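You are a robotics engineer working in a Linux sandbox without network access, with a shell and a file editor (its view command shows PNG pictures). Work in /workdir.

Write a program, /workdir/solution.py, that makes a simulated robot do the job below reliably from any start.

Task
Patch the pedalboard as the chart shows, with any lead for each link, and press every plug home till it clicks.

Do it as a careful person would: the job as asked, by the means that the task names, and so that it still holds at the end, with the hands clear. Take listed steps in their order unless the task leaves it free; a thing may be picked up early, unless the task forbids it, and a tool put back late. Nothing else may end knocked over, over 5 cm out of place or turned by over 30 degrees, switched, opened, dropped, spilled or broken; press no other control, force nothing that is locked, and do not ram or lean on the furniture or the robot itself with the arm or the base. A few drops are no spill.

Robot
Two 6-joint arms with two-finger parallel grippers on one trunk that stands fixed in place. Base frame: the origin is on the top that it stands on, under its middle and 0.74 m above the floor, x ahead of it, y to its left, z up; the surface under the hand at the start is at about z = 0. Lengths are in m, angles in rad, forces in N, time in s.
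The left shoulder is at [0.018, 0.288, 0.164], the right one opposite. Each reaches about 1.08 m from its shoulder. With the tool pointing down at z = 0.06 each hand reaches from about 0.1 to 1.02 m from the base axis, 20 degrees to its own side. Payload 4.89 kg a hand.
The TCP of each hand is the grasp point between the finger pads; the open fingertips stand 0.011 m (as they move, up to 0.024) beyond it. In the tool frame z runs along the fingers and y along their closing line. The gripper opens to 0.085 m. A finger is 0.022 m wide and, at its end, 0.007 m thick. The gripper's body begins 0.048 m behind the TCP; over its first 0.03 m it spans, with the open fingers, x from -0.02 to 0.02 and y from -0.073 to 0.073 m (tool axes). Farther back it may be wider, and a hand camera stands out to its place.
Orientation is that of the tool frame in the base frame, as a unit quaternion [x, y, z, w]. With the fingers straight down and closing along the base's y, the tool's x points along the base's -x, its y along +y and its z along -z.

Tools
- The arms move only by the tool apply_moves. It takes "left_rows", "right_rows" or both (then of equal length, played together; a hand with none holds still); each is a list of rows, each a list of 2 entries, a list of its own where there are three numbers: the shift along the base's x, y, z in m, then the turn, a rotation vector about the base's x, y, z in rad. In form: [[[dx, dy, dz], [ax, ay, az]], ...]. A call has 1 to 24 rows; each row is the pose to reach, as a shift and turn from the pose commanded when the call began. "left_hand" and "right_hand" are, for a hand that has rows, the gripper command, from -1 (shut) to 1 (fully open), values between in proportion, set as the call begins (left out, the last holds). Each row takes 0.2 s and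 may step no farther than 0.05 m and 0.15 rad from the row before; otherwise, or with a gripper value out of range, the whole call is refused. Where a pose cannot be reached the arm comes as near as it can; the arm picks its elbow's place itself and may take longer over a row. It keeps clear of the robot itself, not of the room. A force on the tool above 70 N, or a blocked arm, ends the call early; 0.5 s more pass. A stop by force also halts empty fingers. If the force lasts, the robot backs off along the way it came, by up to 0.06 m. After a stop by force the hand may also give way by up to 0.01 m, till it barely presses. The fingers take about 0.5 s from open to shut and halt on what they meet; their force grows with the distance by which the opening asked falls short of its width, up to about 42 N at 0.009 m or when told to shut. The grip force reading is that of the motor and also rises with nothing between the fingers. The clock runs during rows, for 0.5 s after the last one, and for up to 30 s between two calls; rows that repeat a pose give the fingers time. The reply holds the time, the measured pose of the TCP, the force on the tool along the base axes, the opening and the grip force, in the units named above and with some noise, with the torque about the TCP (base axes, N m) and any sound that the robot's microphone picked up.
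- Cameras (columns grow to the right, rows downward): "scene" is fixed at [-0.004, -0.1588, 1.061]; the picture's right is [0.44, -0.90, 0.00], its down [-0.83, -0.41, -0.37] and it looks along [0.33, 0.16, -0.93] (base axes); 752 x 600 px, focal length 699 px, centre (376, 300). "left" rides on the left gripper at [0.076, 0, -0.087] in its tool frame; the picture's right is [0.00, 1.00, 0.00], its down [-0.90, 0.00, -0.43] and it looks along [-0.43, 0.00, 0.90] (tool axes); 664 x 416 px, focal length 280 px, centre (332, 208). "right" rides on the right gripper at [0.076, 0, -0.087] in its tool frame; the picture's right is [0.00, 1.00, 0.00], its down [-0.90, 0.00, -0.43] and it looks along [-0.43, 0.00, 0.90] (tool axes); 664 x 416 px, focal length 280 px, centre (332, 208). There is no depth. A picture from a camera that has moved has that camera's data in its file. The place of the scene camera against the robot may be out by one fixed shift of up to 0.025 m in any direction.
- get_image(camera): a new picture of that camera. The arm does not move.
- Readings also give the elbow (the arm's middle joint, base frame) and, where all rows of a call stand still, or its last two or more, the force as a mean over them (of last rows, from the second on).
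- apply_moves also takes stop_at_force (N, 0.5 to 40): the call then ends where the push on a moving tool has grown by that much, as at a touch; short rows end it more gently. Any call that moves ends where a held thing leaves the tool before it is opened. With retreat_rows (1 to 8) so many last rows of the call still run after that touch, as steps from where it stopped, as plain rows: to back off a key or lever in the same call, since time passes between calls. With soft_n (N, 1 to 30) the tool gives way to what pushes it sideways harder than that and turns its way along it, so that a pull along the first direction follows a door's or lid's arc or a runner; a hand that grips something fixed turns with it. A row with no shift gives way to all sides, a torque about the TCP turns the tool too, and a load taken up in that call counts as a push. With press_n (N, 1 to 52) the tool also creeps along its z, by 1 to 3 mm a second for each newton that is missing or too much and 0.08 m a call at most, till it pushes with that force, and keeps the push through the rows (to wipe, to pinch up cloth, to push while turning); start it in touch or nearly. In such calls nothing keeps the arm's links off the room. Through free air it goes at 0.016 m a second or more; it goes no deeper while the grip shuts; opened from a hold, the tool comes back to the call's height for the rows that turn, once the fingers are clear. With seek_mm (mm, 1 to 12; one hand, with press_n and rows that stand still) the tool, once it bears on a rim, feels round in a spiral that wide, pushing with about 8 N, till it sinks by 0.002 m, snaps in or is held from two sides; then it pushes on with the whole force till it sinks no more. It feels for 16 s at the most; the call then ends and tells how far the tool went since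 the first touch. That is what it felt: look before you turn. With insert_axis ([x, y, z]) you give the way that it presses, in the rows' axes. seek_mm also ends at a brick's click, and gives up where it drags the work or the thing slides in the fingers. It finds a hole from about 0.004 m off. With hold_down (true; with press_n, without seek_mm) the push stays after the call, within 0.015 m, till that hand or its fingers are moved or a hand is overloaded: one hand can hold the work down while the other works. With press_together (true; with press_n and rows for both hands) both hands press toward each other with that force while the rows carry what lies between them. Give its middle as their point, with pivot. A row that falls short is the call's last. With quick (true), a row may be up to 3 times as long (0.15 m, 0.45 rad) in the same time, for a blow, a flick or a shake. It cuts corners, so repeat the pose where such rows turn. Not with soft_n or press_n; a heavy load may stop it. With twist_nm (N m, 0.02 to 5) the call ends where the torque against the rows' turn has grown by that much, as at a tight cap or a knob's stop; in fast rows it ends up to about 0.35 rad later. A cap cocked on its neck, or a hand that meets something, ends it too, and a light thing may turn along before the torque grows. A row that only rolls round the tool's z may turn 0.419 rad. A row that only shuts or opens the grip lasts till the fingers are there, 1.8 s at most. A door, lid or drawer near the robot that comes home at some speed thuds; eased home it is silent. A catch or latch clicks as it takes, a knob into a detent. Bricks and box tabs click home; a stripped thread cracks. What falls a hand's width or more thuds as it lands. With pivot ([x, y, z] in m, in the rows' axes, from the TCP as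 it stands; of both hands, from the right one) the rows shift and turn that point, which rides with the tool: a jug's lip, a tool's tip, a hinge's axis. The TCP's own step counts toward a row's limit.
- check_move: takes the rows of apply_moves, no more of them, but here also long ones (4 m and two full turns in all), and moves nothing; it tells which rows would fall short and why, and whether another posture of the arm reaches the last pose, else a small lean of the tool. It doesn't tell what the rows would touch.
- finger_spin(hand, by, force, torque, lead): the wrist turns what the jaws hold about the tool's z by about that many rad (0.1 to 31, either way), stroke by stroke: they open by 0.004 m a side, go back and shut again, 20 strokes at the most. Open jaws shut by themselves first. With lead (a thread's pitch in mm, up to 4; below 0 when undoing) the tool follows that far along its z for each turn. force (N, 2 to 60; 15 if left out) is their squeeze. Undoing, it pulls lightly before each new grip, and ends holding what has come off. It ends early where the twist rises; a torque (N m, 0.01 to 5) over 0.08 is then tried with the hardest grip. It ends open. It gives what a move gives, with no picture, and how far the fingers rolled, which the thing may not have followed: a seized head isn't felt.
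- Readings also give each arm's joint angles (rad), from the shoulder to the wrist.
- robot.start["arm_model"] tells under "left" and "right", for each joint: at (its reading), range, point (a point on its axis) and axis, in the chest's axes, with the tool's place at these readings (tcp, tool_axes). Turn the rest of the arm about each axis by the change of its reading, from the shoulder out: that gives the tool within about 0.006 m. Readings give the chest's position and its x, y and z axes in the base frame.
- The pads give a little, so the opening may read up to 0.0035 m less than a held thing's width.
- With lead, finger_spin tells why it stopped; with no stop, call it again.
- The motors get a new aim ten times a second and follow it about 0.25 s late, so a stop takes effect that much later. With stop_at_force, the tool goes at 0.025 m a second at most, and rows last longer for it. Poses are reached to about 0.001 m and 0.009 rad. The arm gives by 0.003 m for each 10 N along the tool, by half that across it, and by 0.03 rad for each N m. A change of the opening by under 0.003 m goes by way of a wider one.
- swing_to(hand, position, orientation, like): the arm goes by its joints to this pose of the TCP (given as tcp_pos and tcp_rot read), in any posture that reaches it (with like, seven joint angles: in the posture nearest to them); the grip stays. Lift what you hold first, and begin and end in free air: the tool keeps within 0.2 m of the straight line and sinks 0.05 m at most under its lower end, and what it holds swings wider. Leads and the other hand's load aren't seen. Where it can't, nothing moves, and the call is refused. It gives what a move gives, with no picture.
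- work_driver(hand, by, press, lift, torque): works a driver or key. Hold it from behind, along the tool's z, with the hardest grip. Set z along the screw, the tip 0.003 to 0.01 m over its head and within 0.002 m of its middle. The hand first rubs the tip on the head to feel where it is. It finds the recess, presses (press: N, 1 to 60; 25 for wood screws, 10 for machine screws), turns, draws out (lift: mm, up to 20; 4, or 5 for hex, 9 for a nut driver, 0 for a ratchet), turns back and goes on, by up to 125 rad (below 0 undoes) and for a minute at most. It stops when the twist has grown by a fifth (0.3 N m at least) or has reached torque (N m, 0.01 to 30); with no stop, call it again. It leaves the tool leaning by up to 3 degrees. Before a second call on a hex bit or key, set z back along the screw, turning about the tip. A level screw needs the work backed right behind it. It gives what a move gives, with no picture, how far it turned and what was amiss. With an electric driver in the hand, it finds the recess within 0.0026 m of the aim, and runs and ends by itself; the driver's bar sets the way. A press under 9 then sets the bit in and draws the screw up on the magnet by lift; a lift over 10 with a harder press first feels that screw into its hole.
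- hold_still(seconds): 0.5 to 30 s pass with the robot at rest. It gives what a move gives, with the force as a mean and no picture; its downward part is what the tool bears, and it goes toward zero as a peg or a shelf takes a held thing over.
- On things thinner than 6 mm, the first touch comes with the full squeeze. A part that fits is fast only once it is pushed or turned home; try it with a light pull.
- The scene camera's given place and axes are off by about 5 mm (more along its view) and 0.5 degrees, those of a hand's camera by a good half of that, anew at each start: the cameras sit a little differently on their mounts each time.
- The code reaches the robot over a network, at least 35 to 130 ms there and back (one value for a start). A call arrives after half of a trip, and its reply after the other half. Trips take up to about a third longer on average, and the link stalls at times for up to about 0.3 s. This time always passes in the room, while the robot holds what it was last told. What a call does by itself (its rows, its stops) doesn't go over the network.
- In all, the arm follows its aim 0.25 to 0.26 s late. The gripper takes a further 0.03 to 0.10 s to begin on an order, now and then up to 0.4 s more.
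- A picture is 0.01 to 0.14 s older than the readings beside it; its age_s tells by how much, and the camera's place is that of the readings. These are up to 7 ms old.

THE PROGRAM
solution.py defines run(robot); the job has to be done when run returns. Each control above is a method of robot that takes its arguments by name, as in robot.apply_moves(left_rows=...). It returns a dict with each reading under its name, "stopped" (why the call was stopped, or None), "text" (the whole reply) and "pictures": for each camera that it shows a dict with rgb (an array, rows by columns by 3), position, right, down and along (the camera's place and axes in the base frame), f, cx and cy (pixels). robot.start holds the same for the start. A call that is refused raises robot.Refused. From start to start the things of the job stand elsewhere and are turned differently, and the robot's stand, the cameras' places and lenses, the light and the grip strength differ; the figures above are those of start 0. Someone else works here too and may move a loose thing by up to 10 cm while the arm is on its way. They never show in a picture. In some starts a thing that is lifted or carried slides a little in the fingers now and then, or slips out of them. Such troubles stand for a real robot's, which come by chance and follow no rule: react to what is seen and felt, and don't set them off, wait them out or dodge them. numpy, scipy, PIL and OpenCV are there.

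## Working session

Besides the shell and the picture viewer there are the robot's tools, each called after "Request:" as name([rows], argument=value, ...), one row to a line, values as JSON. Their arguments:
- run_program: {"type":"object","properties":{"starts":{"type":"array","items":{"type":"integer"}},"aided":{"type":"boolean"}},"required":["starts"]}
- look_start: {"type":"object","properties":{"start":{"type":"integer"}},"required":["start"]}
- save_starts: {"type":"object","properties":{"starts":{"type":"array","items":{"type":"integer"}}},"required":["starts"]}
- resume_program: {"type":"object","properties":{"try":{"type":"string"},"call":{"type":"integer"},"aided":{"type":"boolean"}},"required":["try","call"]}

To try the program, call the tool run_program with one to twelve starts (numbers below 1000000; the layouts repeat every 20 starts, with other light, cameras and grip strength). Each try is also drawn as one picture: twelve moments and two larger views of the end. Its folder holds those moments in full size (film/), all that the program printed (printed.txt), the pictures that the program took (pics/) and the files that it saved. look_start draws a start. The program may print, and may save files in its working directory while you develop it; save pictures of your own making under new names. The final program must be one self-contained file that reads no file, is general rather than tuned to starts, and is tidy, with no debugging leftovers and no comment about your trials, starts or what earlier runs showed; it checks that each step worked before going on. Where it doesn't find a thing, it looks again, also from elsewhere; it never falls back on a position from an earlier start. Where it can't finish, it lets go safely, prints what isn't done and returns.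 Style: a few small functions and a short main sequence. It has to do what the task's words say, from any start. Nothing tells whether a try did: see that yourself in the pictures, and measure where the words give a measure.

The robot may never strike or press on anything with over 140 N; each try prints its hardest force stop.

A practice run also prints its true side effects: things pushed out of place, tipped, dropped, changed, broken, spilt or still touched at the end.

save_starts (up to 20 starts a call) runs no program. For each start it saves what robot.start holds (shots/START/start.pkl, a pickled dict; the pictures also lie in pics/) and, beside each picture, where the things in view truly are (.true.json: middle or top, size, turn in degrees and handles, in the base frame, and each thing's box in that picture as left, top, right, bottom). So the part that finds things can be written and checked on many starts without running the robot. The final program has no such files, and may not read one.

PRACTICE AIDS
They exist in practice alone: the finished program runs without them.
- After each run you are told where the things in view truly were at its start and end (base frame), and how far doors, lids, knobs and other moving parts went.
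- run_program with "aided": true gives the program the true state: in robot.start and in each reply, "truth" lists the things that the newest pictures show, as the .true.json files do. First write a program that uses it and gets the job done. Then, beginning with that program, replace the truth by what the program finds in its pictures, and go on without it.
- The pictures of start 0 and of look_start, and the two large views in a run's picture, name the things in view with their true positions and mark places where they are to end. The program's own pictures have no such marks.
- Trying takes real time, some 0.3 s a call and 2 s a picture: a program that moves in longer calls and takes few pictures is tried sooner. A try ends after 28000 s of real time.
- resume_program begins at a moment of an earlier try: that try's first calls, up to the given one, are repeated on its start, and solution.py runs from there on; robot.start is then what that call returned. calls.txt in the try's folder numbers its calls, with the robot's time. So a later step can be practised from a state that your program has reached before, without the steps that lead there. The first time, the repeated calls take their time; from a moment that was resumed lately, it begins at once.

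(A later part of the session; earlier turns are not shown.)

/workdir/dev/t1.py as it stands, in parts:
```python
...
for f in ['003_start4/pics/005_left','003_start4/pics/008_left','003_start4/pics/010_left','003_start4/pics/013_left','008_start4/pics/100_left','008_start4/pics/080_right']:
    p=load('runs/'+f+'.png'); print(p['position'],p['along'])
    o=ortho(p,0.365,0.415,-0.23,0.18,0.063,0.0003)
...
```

View /workdir/dev/a.png

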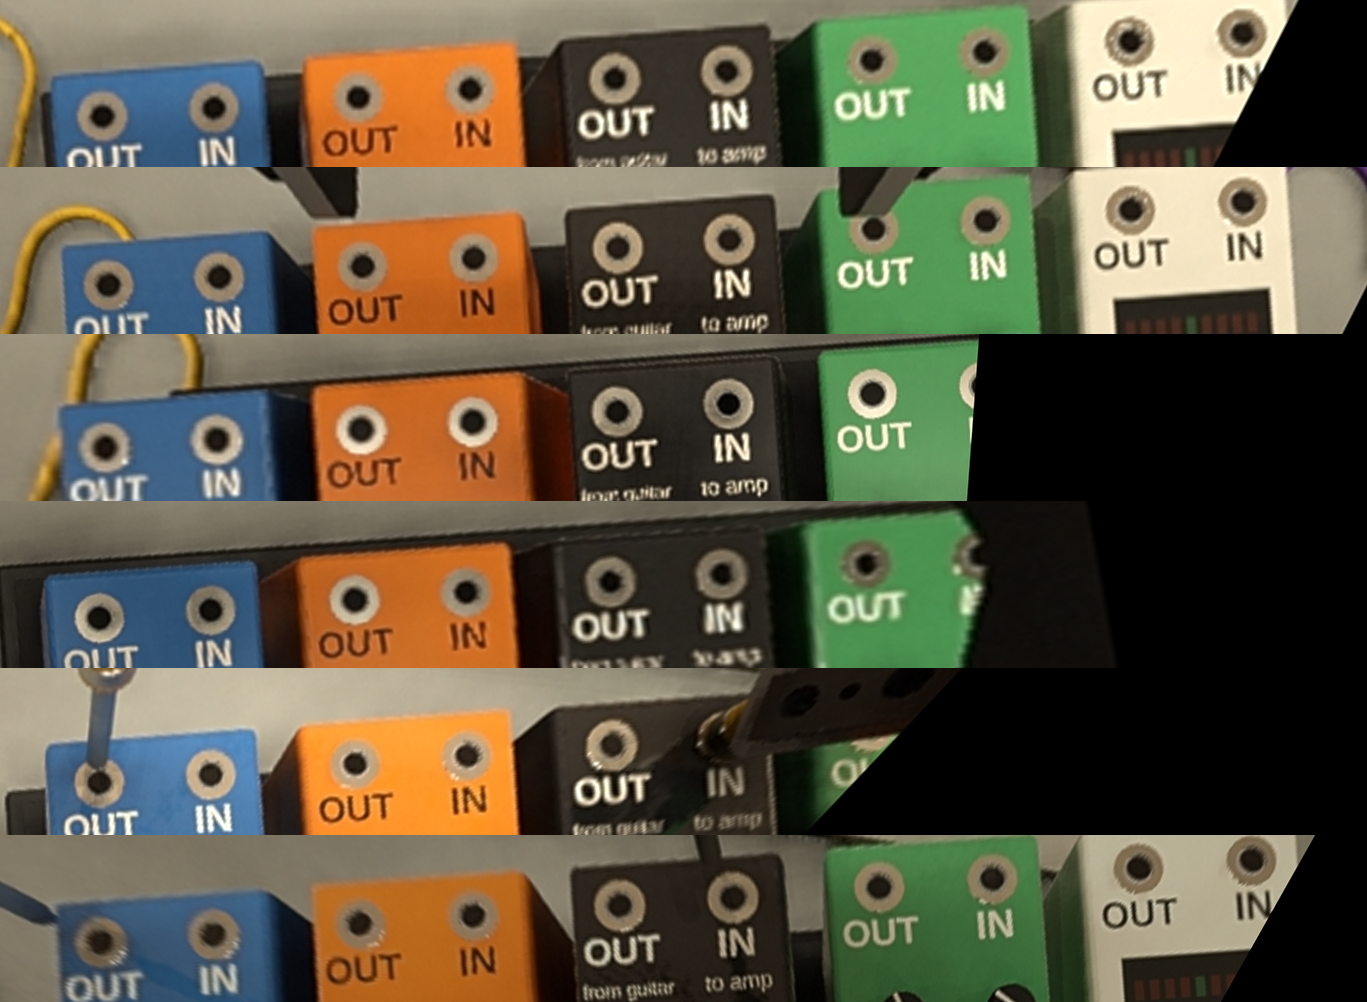

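```bash
mkdir -p /workdir/src; cd /workdir; cat > src/a_head.py <<'E'
"""Patch the pedalboard as its chart shows.

For each link, one hand lifts a lead by a plug, and the hands take the two
plugs in turn as they hang tip down. Each hand's camera then measures how the
other hand holds its plug, and both plugs are pressed home till they click.
"""
import itertools
from dataclasses import dataclass

import cv2
import numpy as np
from scipy.optimize import least_squares, linear_sum_assignment
from scipy.spatial.transform import Rotation

HANDS = ("left", "right")
SIDE = {"left": 1, "right": -1}
OTHER = {"left": "right", "right": "left"}
UP = np.array([0.0, 0.0, 1.0])
DOWN = Rotation.from_quat([0, 1, 0, 0])

# The board: five pedals in a row, each with OUT on its left and IN on its right.
PEDALS = 5
SOCKET_Z = 0.063
SOCKET_ROW = np.array([0.079 * (2 - i) + 0.01715 * s for i in range(PEDALS) for s in (1, -1)])


class Trouble(Exception):
    """A step did not work."""


def unit(v):
    return v / np.linalg.norm(v, axis=-1, keepdims=True)


def heading(yaw):
    """The level unit vector at this angle (degrees) from the base's x."""
    a = np.radians(yaw)
    return np.stack([np.cos(a), np.sin(a), np.zeros_like(a)], -1)


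def bearing(v):
    return np.degrees(np.arctan2(v[1], v[0]))


def wrap(angle):
    return (angle + 180) % 360 - 180


def grid(*ranges):
    """All combinations of the values, one to a row."""
    return np.stack(np.meshgrid(*ranges, indexing="ij"), -1).reshape(-1, len(ranges))


def span(half, step):
    return np.arange(-round(half / step), round(half / step) + 1) * step


E
cat > src/b_view.py <<'E'
# ---------------------------------------------------------------- pictures

class View:
    """A picture and the place of its camera, corrected for how the camera sits on its mount."""

    def __init__(self, camera, picture, mount=np.zeros(6)):
        self.camera = camera
        self.image = np.asarray(picture["rgb"], np.float32)
        self.f = picture["f"]
        self.centre = np.array([picture["cx"], picture["cy"]]) - 0.5
        self.told_place = np.array(picture["position"])
        axes = np.array([picture[k] for k in ("right", "down", "along")])
        self.told_axes = Rotation.from_matrix(axes).as_matrix()
        self.correct(mount)

    def correct(self, mount):
        self.place = self.told_place + mount[:3] @ self.told_axes
        self.axes = Rotation.from_rotvec(mount[3:]).as_matrix() @ self.told_axes

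    def project(self, points):
        local = (points - self.place) @ self.axes.T
        return self.centre + self.f * local[..., :2] / np.maximum(local[..., 2:], 1e-3)

    def shows(self, points, margin=3):
        pixels = self.project(points)
        return np.all((pixels > margin) & (pixels < np.array(self.image.shape[1::-1]) - 1 - margin), -1)

    def colours(self, points):
        """The colours at which these points in space appear."""
        pixels = self.project(points).astype(np.float32)
        flat = pixels.reshape(-1, 2)
        padded = np.resize(flat, (-(-len(flat) // 1024), 1024, 2))
        found = cv2.remap(self.image, padded, None, cv2.INTER_LINEAR, borderMode=cv2.BORDER_REPLICATE)
        return found.reshape(-1, 3)[:len(flat)].reshape(*pixels.shape[:-1], 3)


def level_patch(centre, half_x, half_y, step):
    """Points of a level grid, indexed by x and y."""
    xs, ys = span(half_x, step), span(half_y, step)
    return centre + grid(xs, ys, [0.0]).reshape(len(xs), len(ys), 3)


def disc_mean(image, radius):
    size = int(radius) + 1
    kernel = np.clip(radius + 0.5 - np.hypot(*np.mgrid[-size:size + 1, -size:size + 1]), 0, 1)
    return cv2.filter2D(image, -1, kernel / kernel.sum(), borderType=cv2.BORDER_REPLICATE)


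def shifted(image, dx, dy):
    """The image as read at an offset (rows, columns) from each pixel."""
    move = np.float32([[1, 0, -dy], [0, 1, -dx]])
    return cv2.warpAffine(image, move, image.shape[::-1], borderMode=cv2.BORDER_REPLICATE)


E
cat > src/c_board.py <<'E'
# ---------------------------------------------------------------- the board

@dataclass
class Board:
    middle: np.ndarray  # of the row of sockets
    yaw: float

    @property
    def sockets(self):
        """OUT and IN of each pedal, from left to right."""
        return self.at(0.0, SOCKET_ROW)

    def at(self, ahead, left):
        return self.middle + np.multiply.outer(ahead, heading(self.yaw)) + np.multiply.outer(left, heading(self.yaw + 90))


def hole_map(view, points, step):
    """How much each point of a level grid looks like a dark hole in a metal ring."""
    light = np.log(view.colours(points).mean(-1) + 20)
    spot = disc_mean(light, 0.001 / step)
    ring = np.sort([shifted(spot, *heading(a)[:2] * 0.0057 / step) for a in range(0, 360, 30)], 0)
    return np.clip(ring[1] - disc_mean(light, 0.002 / step), 0, None) * view.shows(points)


def find_board(view):
    """The row of ten sockets in a picture from above, or None."""
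    step = 0.001
    points = level_patch(np.array([0.38, 0.0, SOCKET_Z]), 0.28, 0.4, step)
    holes = cv2.dilate(np.minimum(hole_map(view, points, step), 0.5), np.ones((3, 3))).astype(np.float32)
    best, board = 0.0, None
    for yaw in span(40, 0.5):
        score = sum(shifted(holes, *heading(yaw + 90)[:2] * s / step) for s in SOCKET_ROW) / len(SOCKET_ROW)
        if score.max() > best:
            best, board = score.max(), Board(points.reshape(-1, 3)[score.argmax()], yaw)
    return (board if best > 0.2 else None), best


def find_hole(view, near, reach):
    """The middle of the empty socket within reach of a point, or None."""
    step = 0.0004
    points = level_patch(near, reach + 0.008, reach + 0.008, step)
    distance = np.linalg.norm(points - near, axis=-1)
    holes = hole_map(view, points, step) * (distance < reach)
    if holes.max() < 0.3:
        return None
    hole = points.reshape(-1, 3)[holes.argmax()]
    for _ in range(3):
        points = level_patch(hole, 0.006, 0.006, step / 2)
        distance = np.linalg.norm(points - hole, axis=-1)
        light = view.colours(points).mean(-1)
        dark, ring = np.median(light[distance < 0.002]), np.percentile(light[abs(distance - 0.0055) < 0.0005], 25)
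        weight = np.clip((ring - light) / max(ring - dark, 1) * 2 - 0.6, 0, 1) * (distance < 0.0052)
        if not weight.any():
            return None
        hole = np.average(points.reshape(-1, 3), 0, weight.ravel())
    return hole if view.shows(points).all() else None


E
cat > dev/env.py <<'E'
import sys,glob,pickle,time,json,os
import numpy as np
from PIL import Image
np.set_printoptions(precision=4, suppress=True, linewidth=170)
src=''.join(open(f).read() for f in sorted(glob.glob('/workdir/src/[a-x]_*.py')))
exec(compile(src,'src','exec'))
def load(f):
    p=json.load(open(f.replace('.png','.json'))); p['rgb']=np.array(Image.open(f).convert('RGB')); return p
def view(f,mount=np.zeros(6)):
    return View(f.split('_')[-1][:-4],load(f),mount)
def survey(s):
    d=f'/workdir/runs/0{11 if s<10 else 12}_start{s}'
    fs=[f for f in sorted(glob.glob(d+'/pics/*.png')) if '/000_' not in f]
    return [view(f) for f in fs], pickle.load(open(d+'/truth.pkl','rb'))
def save(a,name='a',scale=1):
    a=np.clip(a,0,255).astype(np.uint8)
    if scale!=1: a=cv2.resize(a,None,fx=scale,fy=scale,interpolation=cv2.INTER_CUBIC if scale>1 else cv2.INTER_AREA)
    Image.fromarray(a).save(f'/workdir/dev/{name}.png')
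def tile(ims,cols):
    h=max(i.shape[0] for i in ims);w=max(i.shape[1] for i in ims)
    S=np.zeros((h*(-(-len(ims)//cols)),w*cols,3))
    for k,i in enumerate(ims): S[h*(k//cols):h*(k//cols)+i.shape[0],w*(k%cols):w*(k%cols)+i.shape[1]]=i
    return S
E
cat > dev/t2.py <<'E'
exec(open('/workdir/dev/env.py').read())
for s in range(20):
    vs,tr=survey(s)
    tb=[t for T in tr for t in T if 'pedalboard' in t['name']][0]
    yaw=tb['yaw']+90; mid=np.array(tb['centre'])+heading(yaw)*0.044
    out=[]
    t0=time.process_time()
    for k in (2,3,4,5):
        b,sc=find_board(vs[k])
        out.append('%.2f '%sc+('None            ' if b is None else '%5.1f %5.1f %4.1f'%(*((b.middle-mid)[:2]*1000),b.yaw-yaw)))
    print(s,mid[:2],' | '.join(out),'%.1f'%(time.process_time()-t0))
E
python dev/t2.py
```

```text
0 [0.273  0.0508] 0.50  -2.0  -4.8 -1.0 | 0.50   1.0   0.2 -1.0 | 0.50   0.0  -6.8 -0.5 | 0.50   4.0  -0.8 -0.5 31.6
1 [0.3519 0.1073] 0.50  -3.9  -0.3 -0.5 | 0.50   3.1   2.7 -1.0 | 0.36  -2.9  -0.3  0.0 | 0.40   6.1  -0.3 -0.5 39.7
2 [0.4457 0.0994] 0.36  -0.7  -0.4  0.0 | 0.50   0.3   0.6  0.0 | 0.33 -15.7  79.6  0.0 | 0.31   1.3   1.6  0.0 43.1
3 [0.3336 0.0339] 0.50   0.4  -5.9 -0.5 | 0.50   2.4   0.1 -0.5 | 0.40   0.4  -5.9  0.0 | 0.40   3.4  -0.9 -0.5 42.6
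4 [ 0.3919 -0.0219] 0.50   2.1  -0.1  0.0 | 0.50   2.1  -0.1 -0.5 | 0.30   1.1   0.9  0.5 | 0.35   1.1  -0.1  0.0 44.9
5 [0.365  0.0512] 0.49   0.0   1.8 -0.5 | 0.41   3.0  -1.2 -0.5 | 0.34  -2.0   1.8 -0.5 | 0.23  -1.0  -1.2 -0.5 41.2
6 [0.4275 0.0761] 0.50  -0.5  -1.1 -0.5 | 0.50  -1.5  -4.1 -0.5 | 0.36   0.5   1.9  0.0 | 0.16 None             45.7
7 [0.383  0.0541] 0.50  -2.0  -4.1 -1.0 | 0.50   2.0   2.9 -1.0 | 0.36   2.0  -4.1 -0.5 | 0.40   4.0   5.9  0.0 36.6
8 [0.4507 0.0716] 0.50  -2.7  -0.6  0.0 | 0.50   0.3   2.4 -0.5 | 0.35  -3.7  -0.6 -0.5 | 0.21   1.3   3.4 -1.5 35.4
9 [ 0.2598 -0.0166] 0.42  -2.8  -2.4  0.0 | 0.38  -2.8   1.6  0.5 | 0.50   0.2  -2.4 -0.5 | 0.50   0.2   2.6 -0.5 41.0
10 [0.3649 0.0909] 0.50   2.1  -0.9  0.0 | 0.50   1.1   1.1  0.0 | 0.35  -2.9   0.1 -0.5 | 0.36   2.1   2.1  0.0 40.8
11 [ 0.2579 -0.0001] 0.30  -2.9  -1.9  1.0 | 0.35   2.1  -4.9  0.5 | 0.49  -3.9  -2.9  0.5 | 0.50   2.1  -4.9  1.0 41.8
12 [0.3339 0.0533] 0.50   1.1   1.7  0.0 | 0.50  -0.9  -2.3  0.0 | 0.38  -0.9   1.7  0.5 | 0.40  -1.9  -1.3  0.5 39.8
13 [0.318 0.022] 0.46  -2.0   3.0  1.0 | 0.50   1.0   4.0  0.0 | 0.39  -3.0   3.0  0.0 | 0.40   0.0   2.0  0.5 43.5
14 [0.312  0.1032] 0.50  -5.0   0.8 -1.0 | 0.50   2.0  -3.2 -0.5 | 0.40   1.0   2.8 -0.5 | 0.45   2.0  -5.2 -1.0 42.6
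15 [0.3961 0.0701] 0.50   0.9   3.9 -0.5 | 0.50  -1.1   3.9 -0.5 | 0.40  -0.1   2.9 -0.5 | 0.18 None             46.7
16 [ 0.3505 -0.0124] 0.49   6.5  -0.6 -0.5 | 0.47   2.5  -3.6 -0.5 | 0.37   2.5   1.4  0.0 | 0.26  -0.5  -3.6 -0.5 37.5
17 [0.407  0.1005] 0.50  -2.0  -2.5  0.5 | 0.50  -1.0  -0.5 -0.5 | 0.41   0.0  -1.5  0.5 | 0.35  -3.0   0.5  0.5 25.9
18 [0.332 0.021] 0.42  -3.0   0.0  0.0 | 0.41   0.0  -1.0  0.0 | 0.25  -6.0  78.0  1.0 | 0.30  -4.0  -1.0  0.0 22.2
19 [0.3679 0.1029] 0.50   1.1   3.1 -0.5 | 0.50  -3.9   1.1  0.0 | 0.40 -16.9  78.1  0.5 | 0.36   1.1   5.1  0.5 21.0
```

```bash
cd /workdir; cat > dev/t3.py <<'E'
exec(open('/workdir/dev/env.py').read())
ims=[]
for s in (0,2,9):
    vs,tr=survey(s)
    tb=[t for T in tr for t in T if 'patch chart' in t['name']][0]; print(tb)
    yaw=tb['yaw']+90; c=np.array(tb['centre'])*[1,1,0]-heading(yaw)*0.0965
    for lean in (28,):
        up=UP*np.cos(np.radians(lean))+heading(yaw)*np.sin(np.radians(lean))
        a,b=np.meshgrid(np.arange(0.32,-0.02,-0.001),np.arange(0.23,-0.23,-0.001),indexing='ij')
        P=c+a[...,None]*up+b[...,None]*heading(yaw+90)
        ims+= [vs[2].colours(P),vs[3].colours(P), view(f'/workdir/shots/{s}/pics/000_scene.png').colours(P)]
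save(tile(ims,3))
E
python dev/t3.py
```

```text
{'name': 'patch chart', 'centre': [0.515, -0.052, 0.133], 'size': [0.42, 0.193, 0.265], 'yaw': -90.0, 'tilt': 0, 'foot_top_z': [0.0, 0.265]}Traceback (most recent call last):
  File "/workdir/dev/t3.py", line 5, in <module>
    tb=[t for T in tr for t in T if 'patch chart' in t['name']][0]; print(tb)
       ~~~~~~~~~~~~~~~~~~~~~~~~~~~~~~~~~~~~~~~~~~~~~~~~~~~~~~~~^^^
IndexError: list index out of range
```

View /workdir/dev/a.png

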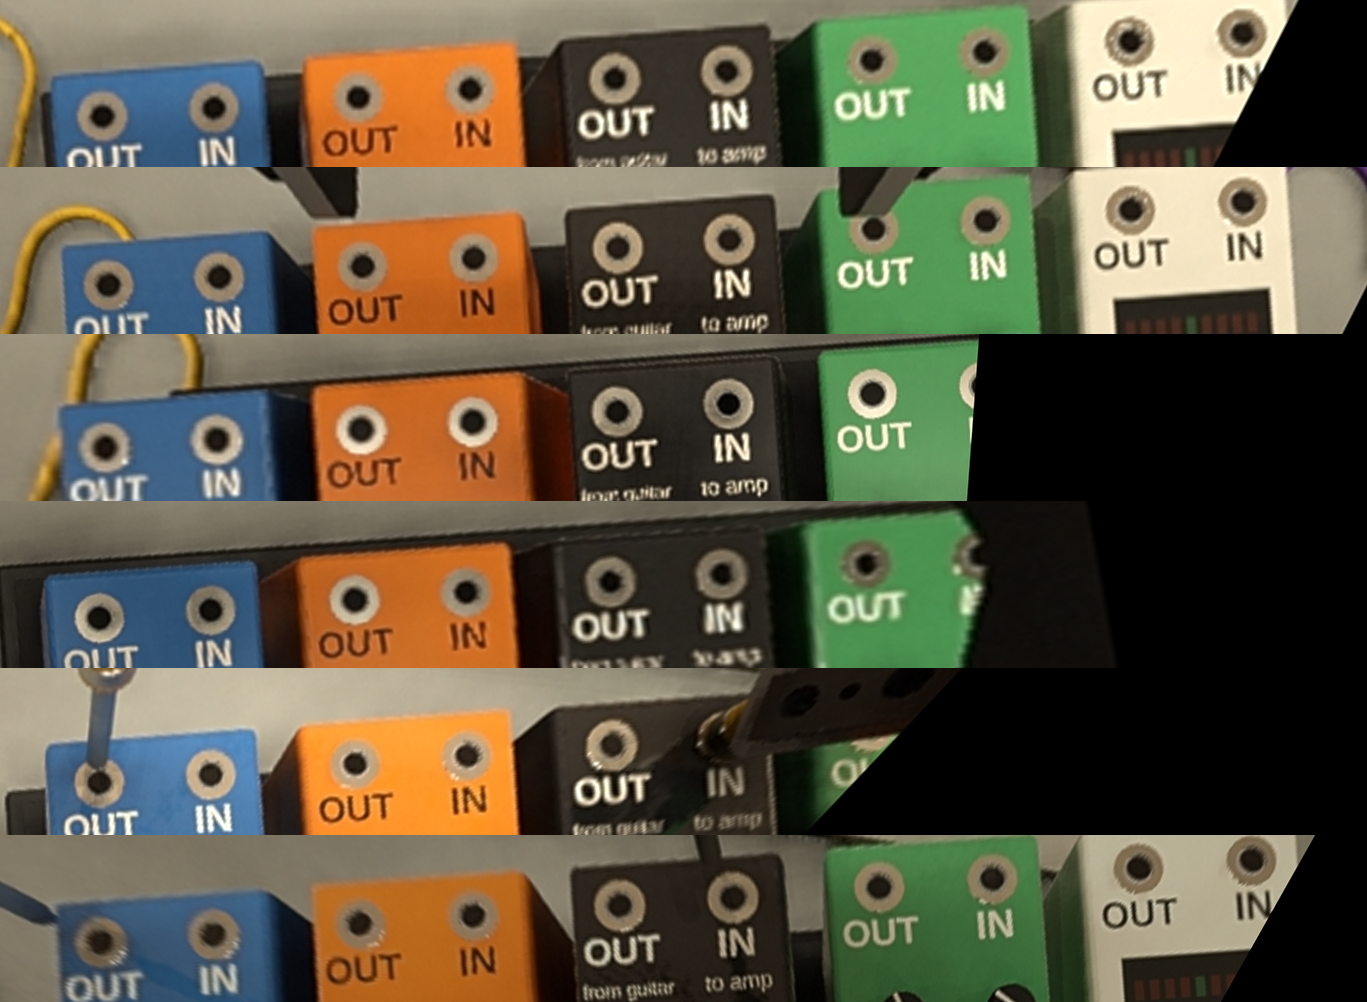

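```bash
cd /workdir; cat >> dev/env.py <<'E'
def truths(s):
    out=[]
    for c in ('scene','left','right'):
        j=json.load(open(f'/workdir/shots/{s}/pics/000_{c}.true.json'))
        out+= j if isinstance(j,list) else j.get('things',j)
    return out+[t for T in survey(s)[1] for t in T]
E
sed -i "s/tb=\[t for T in tr for t in T if 'patch chart' in t\['name'\]\]\[0\]/tb=[t for t in truths(s) if 'patch chart' in t['name']][0]/" dev/t3.py; python dev/t3.py
```

```text
{'name': 'patch chart', 'centre': [0.515, -0.052, 0.133], 'size': [0.42, 0.193, 0.265], 'yaw': -90.0, 'tilt': 0, 'foot_top_z': [0.0, 0.265], 'box': [302, 69, 610, 345]}
{'name': 'patch chart', 'centre': [0.655, 0.2, 0.133], 'size': [0.42, 0.193, 0.265], 'yaw': -88.0, 'tilt': 0, 'foot_top_z': [0.0, 0.265], 'box': [118, 181, 324, 364]}
{'name': 'patch chart', 'centre': [0.472, 0.001, 0.133], 'size': [0.42, 0.193, 0.265], 'yaw': -91.0, 'tilt': 0, 'foot_top_z': [0.0, 0.265], 'box': [125, 128, 371, 394]}
```

View /workdir/dev/a.png

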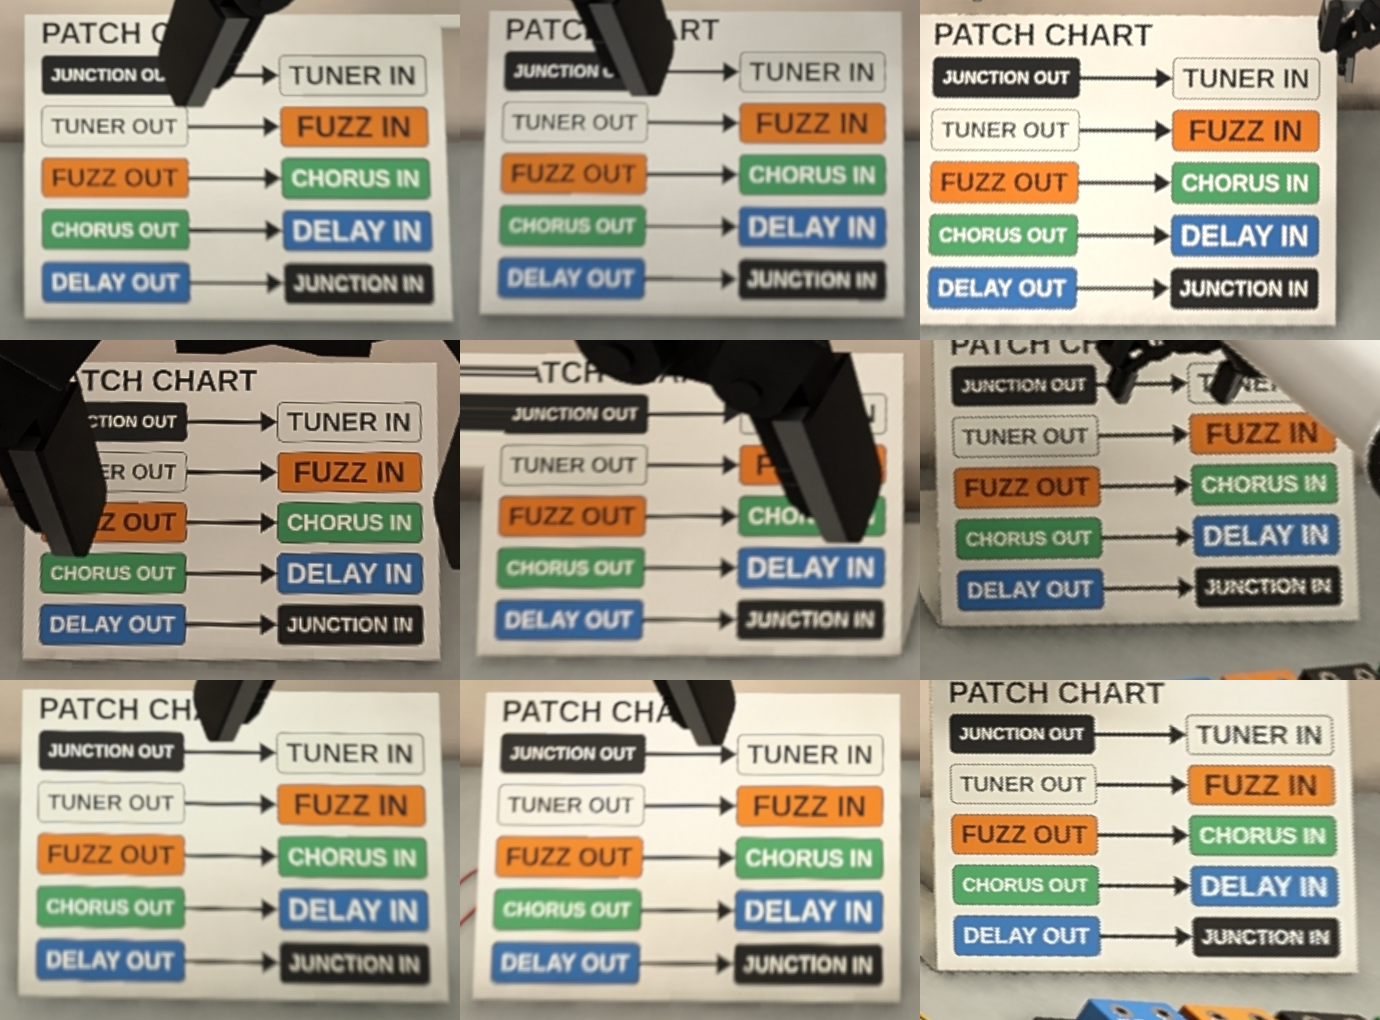

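```bash
cd /workdir; cat >> dev/env.py <<'E'
def true_plugs(s):
    out=[]
    for t in truths(s):
        if 'jack plug' in t['name']:
            a=heading(t['yaw']+90.0); c=np.array(t['centre'])+a*0.009
            if not any(np.linalg.norm(c-o[1])<0.008 for o in out): out.append((t['name'].split()[0],c,a,t['tilt']))
    return out
E
cat > dev/t4.py <<'E'
exec(open('/workdir/dev/env.py').read())
ims=[]
for s in range(20):
    vs,tr=survey(s)
    P=true_plugs(s); print(s,len(P),[(p[0],p[3],p[1][2]) for p in P if p[3]<85 or p[1][2]>0.009])
    for col in ('grey',['red','yellow','purple','pink'][s%4]):
        _,c,a,_=[p for p in P if p[0]==col][0]
        v=min([v for v in vs if v.shows(c,20) and v.project(c)[1]<240] or vs,key=lambda v:np.linalg.norm(v.place-c))
        n=np.cross(UP,a)
        S,T=np.meshgrid(np.arange(0.045,-0.055,-0.0005),np.arange(0.025,-0.025,-0.0005),indexing='ij')
        ims.append(v.colours(c+S[...,None]*a+T[...,None]*n))
save(tile(ims[0::2]+ims[1::2],10))
E
python dev/t4.py
```

```text
0 10 []
1 10 []
2 10 []
3 10 []
4 10 []
5 10 []
6 10 []
7 10 []
8 10 []
9 10 []
10 10 []
11 10 []
12 10 []
13 10 []
14 10 []
15 10 []
16 10 []
17 10 []
18 10 []
19 10 []
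```

View /workdir/dev/a.png

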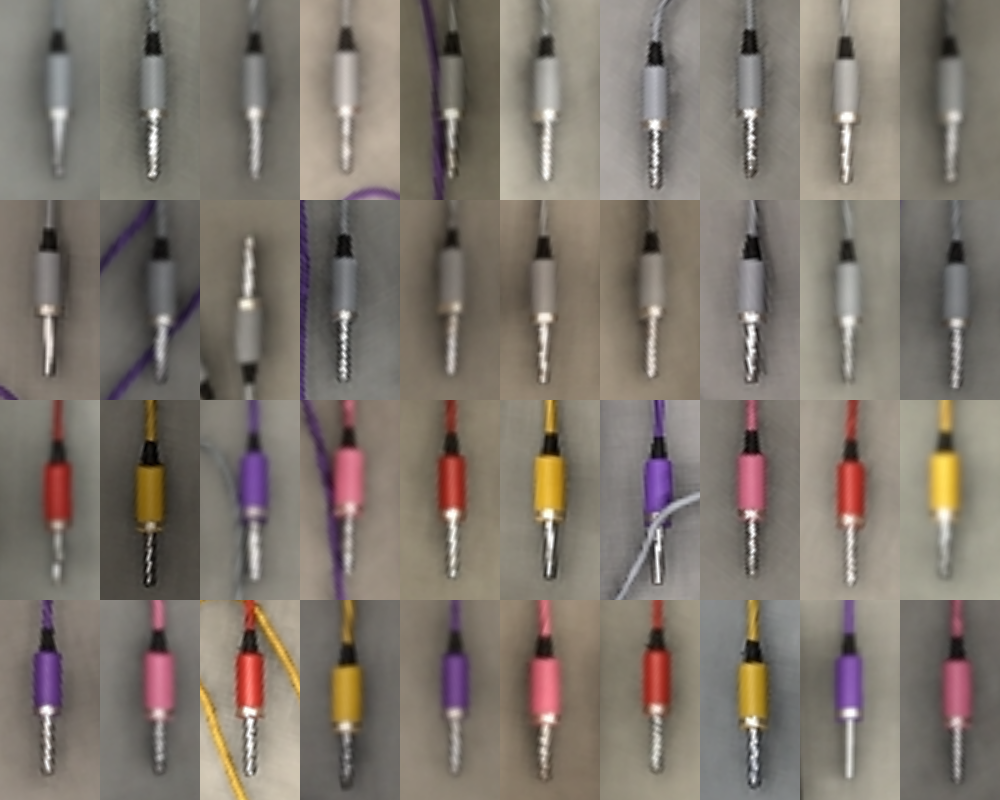

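```bash
cd /workdir; cat > src/b_view.py <<'E'
# ---------------------------------------------------------------- pictures

class View:
    """A picture and the place of its camera, corrected for how the camera sits on its mount."""

    def __init__(self, camera, picture, mount=np.zeros(6)):
        self.camera = camera
        self.image = np.log(np.asarray(picture["rgb"], np.float32) + 15)
        self.f = picture["f"]
        self.centre = np.array([picture["cx"], picture["cy"]]) - 0.5
        self.told_place = np.array(picture["position"])
        self.told_axes = Rotation.from_matrix([picture[k] for k in ("right", "down", "along")]).as_matrix()
        self.correct(mount)

    def correct(self, mount):
        self.place = self.told_place + mount[:3] @ self.told_axes
        self.axes = Rotation.from_rotvec(mount[3:]).as_matrix() @ self.told_axes

    def project(self, points):
        local = (points - self.place) @ self.axes.T
        return self.centre + self.f * local[..., :2] / np.maximum(local[..., 2:], 1e-3)

    def shows(self, points):
        """Which points lie in the picture and clear of the camera's own open fingers."""
        pixels = self.project(points)
        inside = np.all((pixels > 2) & (pixels < np.array(self.image.shape[1::-1]) - 3), -1)
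        across, down = np.moveaxis((pixels - self.centre) / self.f, -1, 0)
        finger = (abs(across) > 0.35) & (down > np.maximum(0.14, 0.5 * abs(across) - 0.12)) | (down > 0.66)
        return inside & ~finger

    def colours(self, points):
        """The logarithms of the colours at which these points in space appear."""
        pixels = self.project(points).astype(np.float32)
        flat = pixels.reshape(-1, 2)
        padded = np.resize(flat, (-(-len(flat) // 1024), 1024, 2))
        found = cv2.remap(self.image, padded, None, cv2.INTER_LINEAR, borderMode=cv2.BORDER_REPLICATE)
        return found.reshape(-1, 3)[:len(flat)].reshape(*pixels.shape[:-1], 3)


def level_patch(centre, half_x, half_y, step):
    """Points of a level grid, indexed by x and y."""
    xs, ys = span(half_x, step), span(half_y, step)
    return centre + grid(xs, ys, [0.0]).reshape(len(xs), len(ys), 3)


def disc_mean(image, radius):
    size = int(radius) + 1
    kernel = np.clip(radius + 0.5 - np.hypot(*np.mgrid[-size:size + 1, -size:size + 1]), 0, 1)
    return cv2.filter2D(image, -1, kernel / kernel.sum(), borderType=cv2.BORDER_REPLICATE)


def shifted(image, offset):
    """The image as read at an offset (rows, columns) from each pixel."""
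    return np.roll(image, -np.round(offset[:2]).astype(int), (0, 1))


def dark_spots(view, points, step, inner, outer):
    """How much darker each point of a grid is than nearly all of a circle round it."""
    light = view.colours(points).mean(-1)
    smooth = disc_mean(light, 0.001 / step)
    circle = np.sort([shifted(smooth, heading(a) * outer / step) for a in range(0, 360, 30)], 0)
    return np.clip(circle[1] - disc_mean(light, inner / step), 0, None) * view.shows(points)


def climb(score, start, steps, rounds=4):
    """Maximise score(rows of parameters) near start, on ever finer grids."""
    moves = grid(*[(0, -1, 1)] * len(start)) * steps
    for _ in range(rounds):
        for _ in range(8):
            scores = score(start + moves)
            start = start + moves[scores.argmax()]
            if scores.argmax() == 0:
                break
        moves = moves / 2
    return start, scores.max()


def softly(x, half):
    """Rises from 0 toward 1, and is a half at x = half."""
    x = np.maximum(x, 0)
    return x / (x + half)


E
cat > src/c_board.py <<'E'
# ---------------------------------------------------------------- the board and the chart

@dataclass
class Board:
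    middle: np.ndarray  # of the row of sockets
    yaw: float

    @property
    def sockets(self):
        """OUT and IN of each pedal, from left to right."""
        return self.at(0.0, SOCKET_ROW)

    def at(self, ahead, left):
        return self.middle + np.multiply.outer(ahead, heading(self.yaw)) + np.multiply.outer(left, heading(self.yaw + 90))

    def distance(self, points):
        """How far points lie outside the board's outline, as seen from above."""
        offset = points - self.at(-0.044, 0.0)
        ahead, left = abs(offset @ heading(self.yaw)) - 0.075, abs(offset @ heading(self.yaw + 90)) - 0.205
        return np.hypot(np.maximum(ahead, 0), np.maximum(left, 0))


def find_board(views):
    """The row of ten sockets in pictures from above, or None."""
    step = 0.001
    points = level_patch(np.array([0.38, 0.0, SOCKET_Z]), 0.28, 0.42, step)
    holes = np.max([dark_spots(view, points, step, 0.002, 0.0057) for view in views], 0)
    holes = cv2.dilate(np.minimum(holes, 0.5).astype(np.float32), np.ones((5, 5)))
    holes = cv2.GaussianBlur(holes, None, 1.0)[::2, ::2]
    best, board = 0.33, None
    for yaw in span(45, 0.5):
        score = sum(shifted(holes, heading(yaw + 90) * s / (2 * step)) for s in SOCKET_ROW) / len(SOCKET_ROW)
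        if score.max() > best:
            best, board = score.max(), Board(points[::2, ::2].reshape(-1, 3)[score.argmax()], yaw)
    return board


def find_hole(view, near, reach):
    """The middle of the empty socket within reach of a point, or None."""
    step = 0.0004
    points = level_patch(near, reach + 0.008, reach + 0.008, step)
    holes = dark_spots(view, points, step, 0.002, 0.0057) * (np.linalg.norm(points - near, axis=-1) < reach)
    if holes.max() < 0.35:
        return None
    hole = points.reshape(-1, 3)[holes.argmax()]
    for _ in range(3):
        points = level_patch(hole, 0.006, 0.006, step / 2)
        radius = np.linalg.norm(points - hole, axis=-1)
        light = view.colours(points).mean(-1)
        dark, ring = np.median(light[radius < 0.002]), np.percentile(light[abs(radius - 0.0055) < 0.0005], 25)
        weight = np.clip((ring - light) / max(ring - dark, 0.1) * 2 - 0.4, 0, 1) * (radius < 0.0052)
        if not weight.any():
            return None
        hole = np.average(points.reshape(-1, 3), 0, weight.ravel())
    return hole if view.shows(points).all() else None


def fit_board(views, board, reach):
    """Fit the board's place and both hand cameras' mounts to the sockets seen. Gives None where they don't agree."""
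    seen = []
    for view in views:
        holes = {i: find_hole(view, socket, reach) for i, socket in enumerate(board.sockets) if view.shows(socket)}
        holes = {i: hole for i, hole in holes.items() if hole is not None}
        if holes:
            seen.append((view, list(holes), view.project(np.array(list(holes.values())))))

    def unpack(p):
        return Board(p[:3], p[3]), dict(zip(HANDS, p[4:].reshape(2, 6)))

    def misses(p):
        fitted, mounts = unpack(p)
        for view, _, _ in seen:
            view.correct(mounts[view.camera])
        pixels = [(view.project(fitted.sockets[which]) - at).ravel() / 0.3 for view, which, at in seen]
        return np.concatenate([*pixels, p[4:] / np.tile([0.004] * 3 + [0.008] * 3, 2), [(p[2] - SOCKET_Z) / 0.002]])

    fit = least_squares(misses, np.r_[board.middle, board.yaw, np.zeros(12)], loss="soft_l1",
                        x_scale=np.r_[[0.001] * 3, 0.3, [0.002] * 12])
    count = len(fit.fun) - 13
    if count < 40 or np.median(abs(fit.fun[:count])) > 2:
        return None
    DEBUG['fit'] = fit, seen
    return unpack(fit.x)


def chart_points(places, up, left):
    """Points on the chart's sloping face, for rows of (x, y, yaw) of the middle of its foot."""
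    foot = places[:, None, :] * [1, 1, 0]
    ahead, across = heading(places[:, None, 2]), heading(places[:, None, 2] + 90)
    return foot + up.reshape(-1, 1) * (0.485 * ahead + 0.875 * UP) + left.reshape(-1, 1) * across


def label_points(places, ups, lefts):
    """Points round the middle of each label, indexed by place, label (row by row, OUT then IN) and point."""
    row, column, up, left = grid(0.038 + 0.052 * np.arange(PEDALS), [0.12, -0.12], ups, lefts).T
    return chart_points(places, row + up, column + left).reshape(len(places), 2 * PEDALS, -1, 3)


def chart_score(view, places):
    """How well the picture shows bright paper all round coloured labels."""
    inside = np.concatenate([label_points(places, [-0.013, 0.013], [-0.04, 0.04]), label_points(places, [0.013], [-0.064, 0.064])], 2)
    around = np.concatenate([label_points(places, [-0.026, 0.026], [-0.04, 0.04]), label_points(places, [0.013], [-0.081, 0.081])], 2)
    darker = (view.colours(around) - view.colours(inside)).max(-1)
    return (softly(darker, 0.4) * view.shows(inside) * view.shows(around)).mean((1, 2))


def label_colours(view, place):
    """The colours of the labels against their paper, NaN for those out of sight."""
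    inside = label_points(place[None], [-0.0145, 0.0145], span(0.06, 0.01))[0]
    paper = label_points(place[None], [-0.026, 0.026], span(0.06, 0.01))[0]
    shown = view.shows(inside) & view.shows(paper)
    against = view.colours(inside) - view.colours(paper)
    return np.array([np.median(c[s], 0) if s.sum() > 6 else [np.nan] * 3 for c, s in zip(against, shown)])


def pedal_colours(views, board):
    points = np.array([board.at(*grid([-0.003, 0, 0.003], y + np.array([-0.003, 0, 0.003])).T) for y in SOCKET_ROW.reshape(-1, 2).mean(1)])
    colours = [np.median(view.colours(points), 1) for view in views if view.shows(points).all()]
    return np.median([c - c.mean(0) for c in colours], 0) if colours else None


def read_chart(views, pedals):
    """The chart's place and its links as (OUT socket, IN socket), by the labels' colours; or None."""
    places = grid(np.arange(0.3, 0.7, 0.008), span(0.3, 0.02), span(20, 5))
    readings = []
    for view in views:
        scores = np.concatenate([chart_score(view, part) for part in np.array_split(places, 8)])
        tops = [climb(lambda p: chart_score(view, p), places[i], [0.004, 0.008, 2]) for i in np.argsort(-scores)[:8]]
        place, score = max(tops, key=lambda top: top[1])
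        DEBUG.setdefault('chart', []).append((place, score))
        if score > 0.25:
            readings.append((score, place, label_colours(view, place)))
    if not readings:
        return None
    labels = np.ma.median(np.ma.masked_invalid([colours for _, _, colours in readings]), 0).filled(np.nan)
    columns = []
    for column in (labels[0::2], labels[1::2]):
        unlike = np.linalg.norm((column - column.mean(0))[:, None] - pedals, axis=-1)
        if np.isnan(unlike).any() or len(set(unlike.argmin(1))) < PEDALS:
            return None
        DEBUG.setdefault('margin', []).append((np.sort(unlike, 1)[:, 0].max(), np.diff(np.sort(unlike, 1)[:, :2]).min()))
        columns.append(unlike.argmin(1))
    return max(readings, key=lambda r: r[0])[1], [(2 * out, 2 * into + 1) for out, into in zip(*columns)]


E
echo "DEBUG={}" > src/a_zdebug.py
cat > dev/t2.py <<'E'
exec(open('/workdir/dev/env.py').read())
for s in range(20):
    vs,tr=survey(s); DEBUG.clear()
    tb=[t for T in tr for t in T if 'pedalboard' in t['name']][0]
    yaw=tb['yaw']+90; mid=np.array(tb['centre'])+heading(yaw)*0.044
    t0=time.process_time()
    b=find_board(vs[2:]); t1=time.process_time()
    b2,m=fit_board(vs,b,0.009); fit,seen=DEBUG['fit']; t2=time.process_time()
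    ped=pedal_colours(vs,b2)
    r=read_chart(vs[2:4],ped) if ped is not None else None
    tc=[t for t in truths(s) if 'patch chart' in t['name']][0]; cy=tc['yaw']+90; cf=np.array(tc['centre'])-heading(cy)*0.0965
    print(s,'%5.1f %5.1f %4.1f'%(*((b.middle-mid)[:2]*1000),b.yaw-yaw),'| %5.1f %5.1f z%5.1f %4.1f'%(*((b2.middle-mid)[:2]*1000),b2.middle[2]*1000,b2.yaw-yaw),'n',len(fit.fun),'med %.2f'%np.median(abs(fit.fun[:-13])*.3),
      r and [tuple(map(int,l)) for l in r[1]], ['%.2f %d %d'%(sc,*((p[:2]-cf[:2])*1000)) for p,sc in DEBUG.get('chart',[])], np.round(DEBUG.get('margin',[]),1).ravel(),'t %.1f %.1f %.1f'%(t1-t0,t2-t1,time.process_time()-t2))
E
export OMP_NUM_THREADS=1 OPENBLAS_NUM_THREADS=1; python dev/t2.py
```

```text
0  -1.0  -4.8 -0.5 |  11.5  -2.9 z 61.3 -0.1 n 111 med 0.12 [(0, 5), (6, 1), (2, 7), (8, 3), (4, 9)] ['0.58 13 0', '0.55 13 -2'] [0.4 0.5 0.4 0.5] t 1.7 1.1 2.2
1   2.1   2.7 -1.0 |  11.2   2.7 z 64.2 -0.2 n 99 med 0.10 [(0, 5), (6, 1), (2, 7), (8, 3), (4, 9)] ['0.52 13 1', '0.51 16 4'] [0.1 0.6 0.2 0.5] t 1.4 0.8 1.5
2   2.3   2.6  0.0 |   5.8   0.1 z 65.1 -0.1 n 101 med 0.10 [(0, 5), (6, 1), (2, 7), (8, 3), (4, 9)] ['0.53 9 3', '0.38 8 0'] [0.1 0.5 0.1 0.6] t 1.1 0.7 1.8
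3   2.4  -1.9 -0.5 |   5.7  -4.2 z 63.8  0.1 n 93 med 0.13 [(0, 5), (6, 1), (2, 7), (8, 3), (4, 9)] ['0.55 9 -6', '0.55 8 1'] [0.2 0.6 0.2 0.5] t 1.3 0.6 1.4
4   2.1  -0.1  0.0 |   9.1  -1.7 z 65.5 -0.0 n 101 med 0.09 [(0, 5), (6, 1), (2, 7), (8, 3), (4, 9)] ['0.55 13 -3', '0.49 13 2'] [0.1 0.6 0.1 0.6] t 1.0 0.6 1.6
5   1.0   0.8  0.0 |   9.2   0.3 z 64.6 -0.4 n 99 med 0.07 [(0, 5), (6, 1), (2, 7), (8, 3), (4, 9)] ['0.54 13 -3', '0.49 12 3'] [0.2 0.5 0.2 0.5] t 1.0 0.6 1.4
6   0.5  -0.1  0.0 |   5.7   1.1 z 64.6  0.0 n 105 med 0.10 [(0, 5), (6, 1), (2, 7), (8, 3), (4, 9)] ['0.49 9 6', '0.47 6 5'] [0.1 0.6 0.1 0.5] t 1.1 0.7 2.0
7   3.0   3.9  0.0 |   9.8   0.0 z 63.4 -0.7 n 83 med 0.11 [(0, 5), (6, 1), (2, 7), (8, 3), (4, 9)] ['0.52 12 2', '0.50 13 2'] [0.1 0.5 0.2 0.6] t 1.4 0.6 2.0
8  -0.7   0.4 -0.5 |   7.4   1.1 z 65.7 -0.0 n 103 med 0.09 [(0, 5), (6, 1), (2, 7), (8, 3), (4, 9)] ['0.54 11 0', '0.39 9 0'] [0.2 0.5 0.2 0.5] t 1.2 0.6 1.6
9   0.2   0.6  0.0 |  11.6  -1.7 z 60.7  0.2 n 107 med 0.13 [(0, 5), (6, 1), (2, 7), (8, 3), (4, 9)] ['0.61 13 -3', '0.58 13 0'] [0.3 0.4 0.4 0.4] t 1.1 0.7 1.5
10   1.1   1.1  0.5 |   5.9  -0.3 z 63.6 -0.0 n 101 med 0.11 [(0, 5), (6, 1), (2, 7), (8, 3), (4, 9)] ['0.51 8 4', '0.44 9 2'] [0.2 0.5 0.3 0.5] t 1.1 0.6 1.4
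11   0.1  -3.9  1.0 |  10.9  -1.6 z 60.7  0.4 n 107 med 0.13 [(0, 5), (6, 1), (2, 7), (8, 3), (4, 9)] ['0.57 14 -2', '0.55 14 2'] [0.2 0.4 0.2 0.4] t 1.1 0.7 1.6
12   0.1  -1.3  0.0 |   9.6   0.3 z 62.5  0.2 n 91 med 0.11 [(0, 5), (6, 1), (2, 7), (8, 3), (4, 9)] ['0.52 11 0', '0.49 14 1'] [0.2 0.5 0.2 0.5] t 1.2 0.6 1.4
13   2.0   4.0  0.0 |   8.3   2.2 z 63.7  0.4 n 105 med 0.12 [(0, 5), (6, 1), (2, 7), (8, 3), (4, 9)] ['0.58 10 -1', '0.58 9 4'] [0.2 0.5 0.2 0.5] t 1.3 0.9 2.4
14  -2.0   0.8 -1.5 |   9.9  -1.6 z 62.6 -0.5 n 107 med 0.12 [(0, 5), (6, 1), (2, 7), (8, 3), (4, 9)] ['0.59 12 0', '0.56 11 2'] [0.3 0.5 0.3 0.5] t 1.7 1.1 2.2
15  -0.1   3.9 -0.5 |   3.9   2.8 z 64.4 -0.2 n 99 med 0.12 [(0, 5), (6, 1), (2, 7), (8, 3), (4, 9)] ['0.55 9 4', '0.42 6 4'] [0.2 0.5 0.2 0.5] t 1.3 0.7 2.0
16   3.5  -1.6 -0.5 |  10.7  -2.8 z 64.4 -0.1 n 95 med 0.08 [(0, 5), (6, 1), (2, 7), (8, 3), (4, 9)] ['0.57 15 -6', '0.52 13 -1'] [0.1 0.6 0.1 0.6] t 1.4 0.8 2.4
17  -1.0  -0.5  0.5 |   6.8   1.0 z 64.5  0.1 n 101 med 0.12 [(0, 5), (6, 1), (2, 7), (8, 3), (4, 9)] ['0.52 13 2', '0.41 12 4'] [0.1 0.6 0.3 0.5] t 1.3 0.7 2.0
18  -2.0  -1.0  0.5 |   9.7  -1.8 z 63.2 -0.2 n 93 med 0.08 [(0, 5), (6, 1), (2, 7), (8, 3), (4, 9)] ['0.49 13 -3', '0.50 14 0'] [0.2 0.5 0.2 0.5] t 1.2 0.8 1.9
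19   0.1   3.1  0.5 |  11.0   3.4 z 63.6  0.3 n 97 med 0.13 [(0, 5), (6, 1), (2, 7), (8, 3), (4, 9)] ['0.46 14 1', '0.49 15 6'] [0.2 0.5 0.2 0.5] t 1.3 0.6 1.9
```

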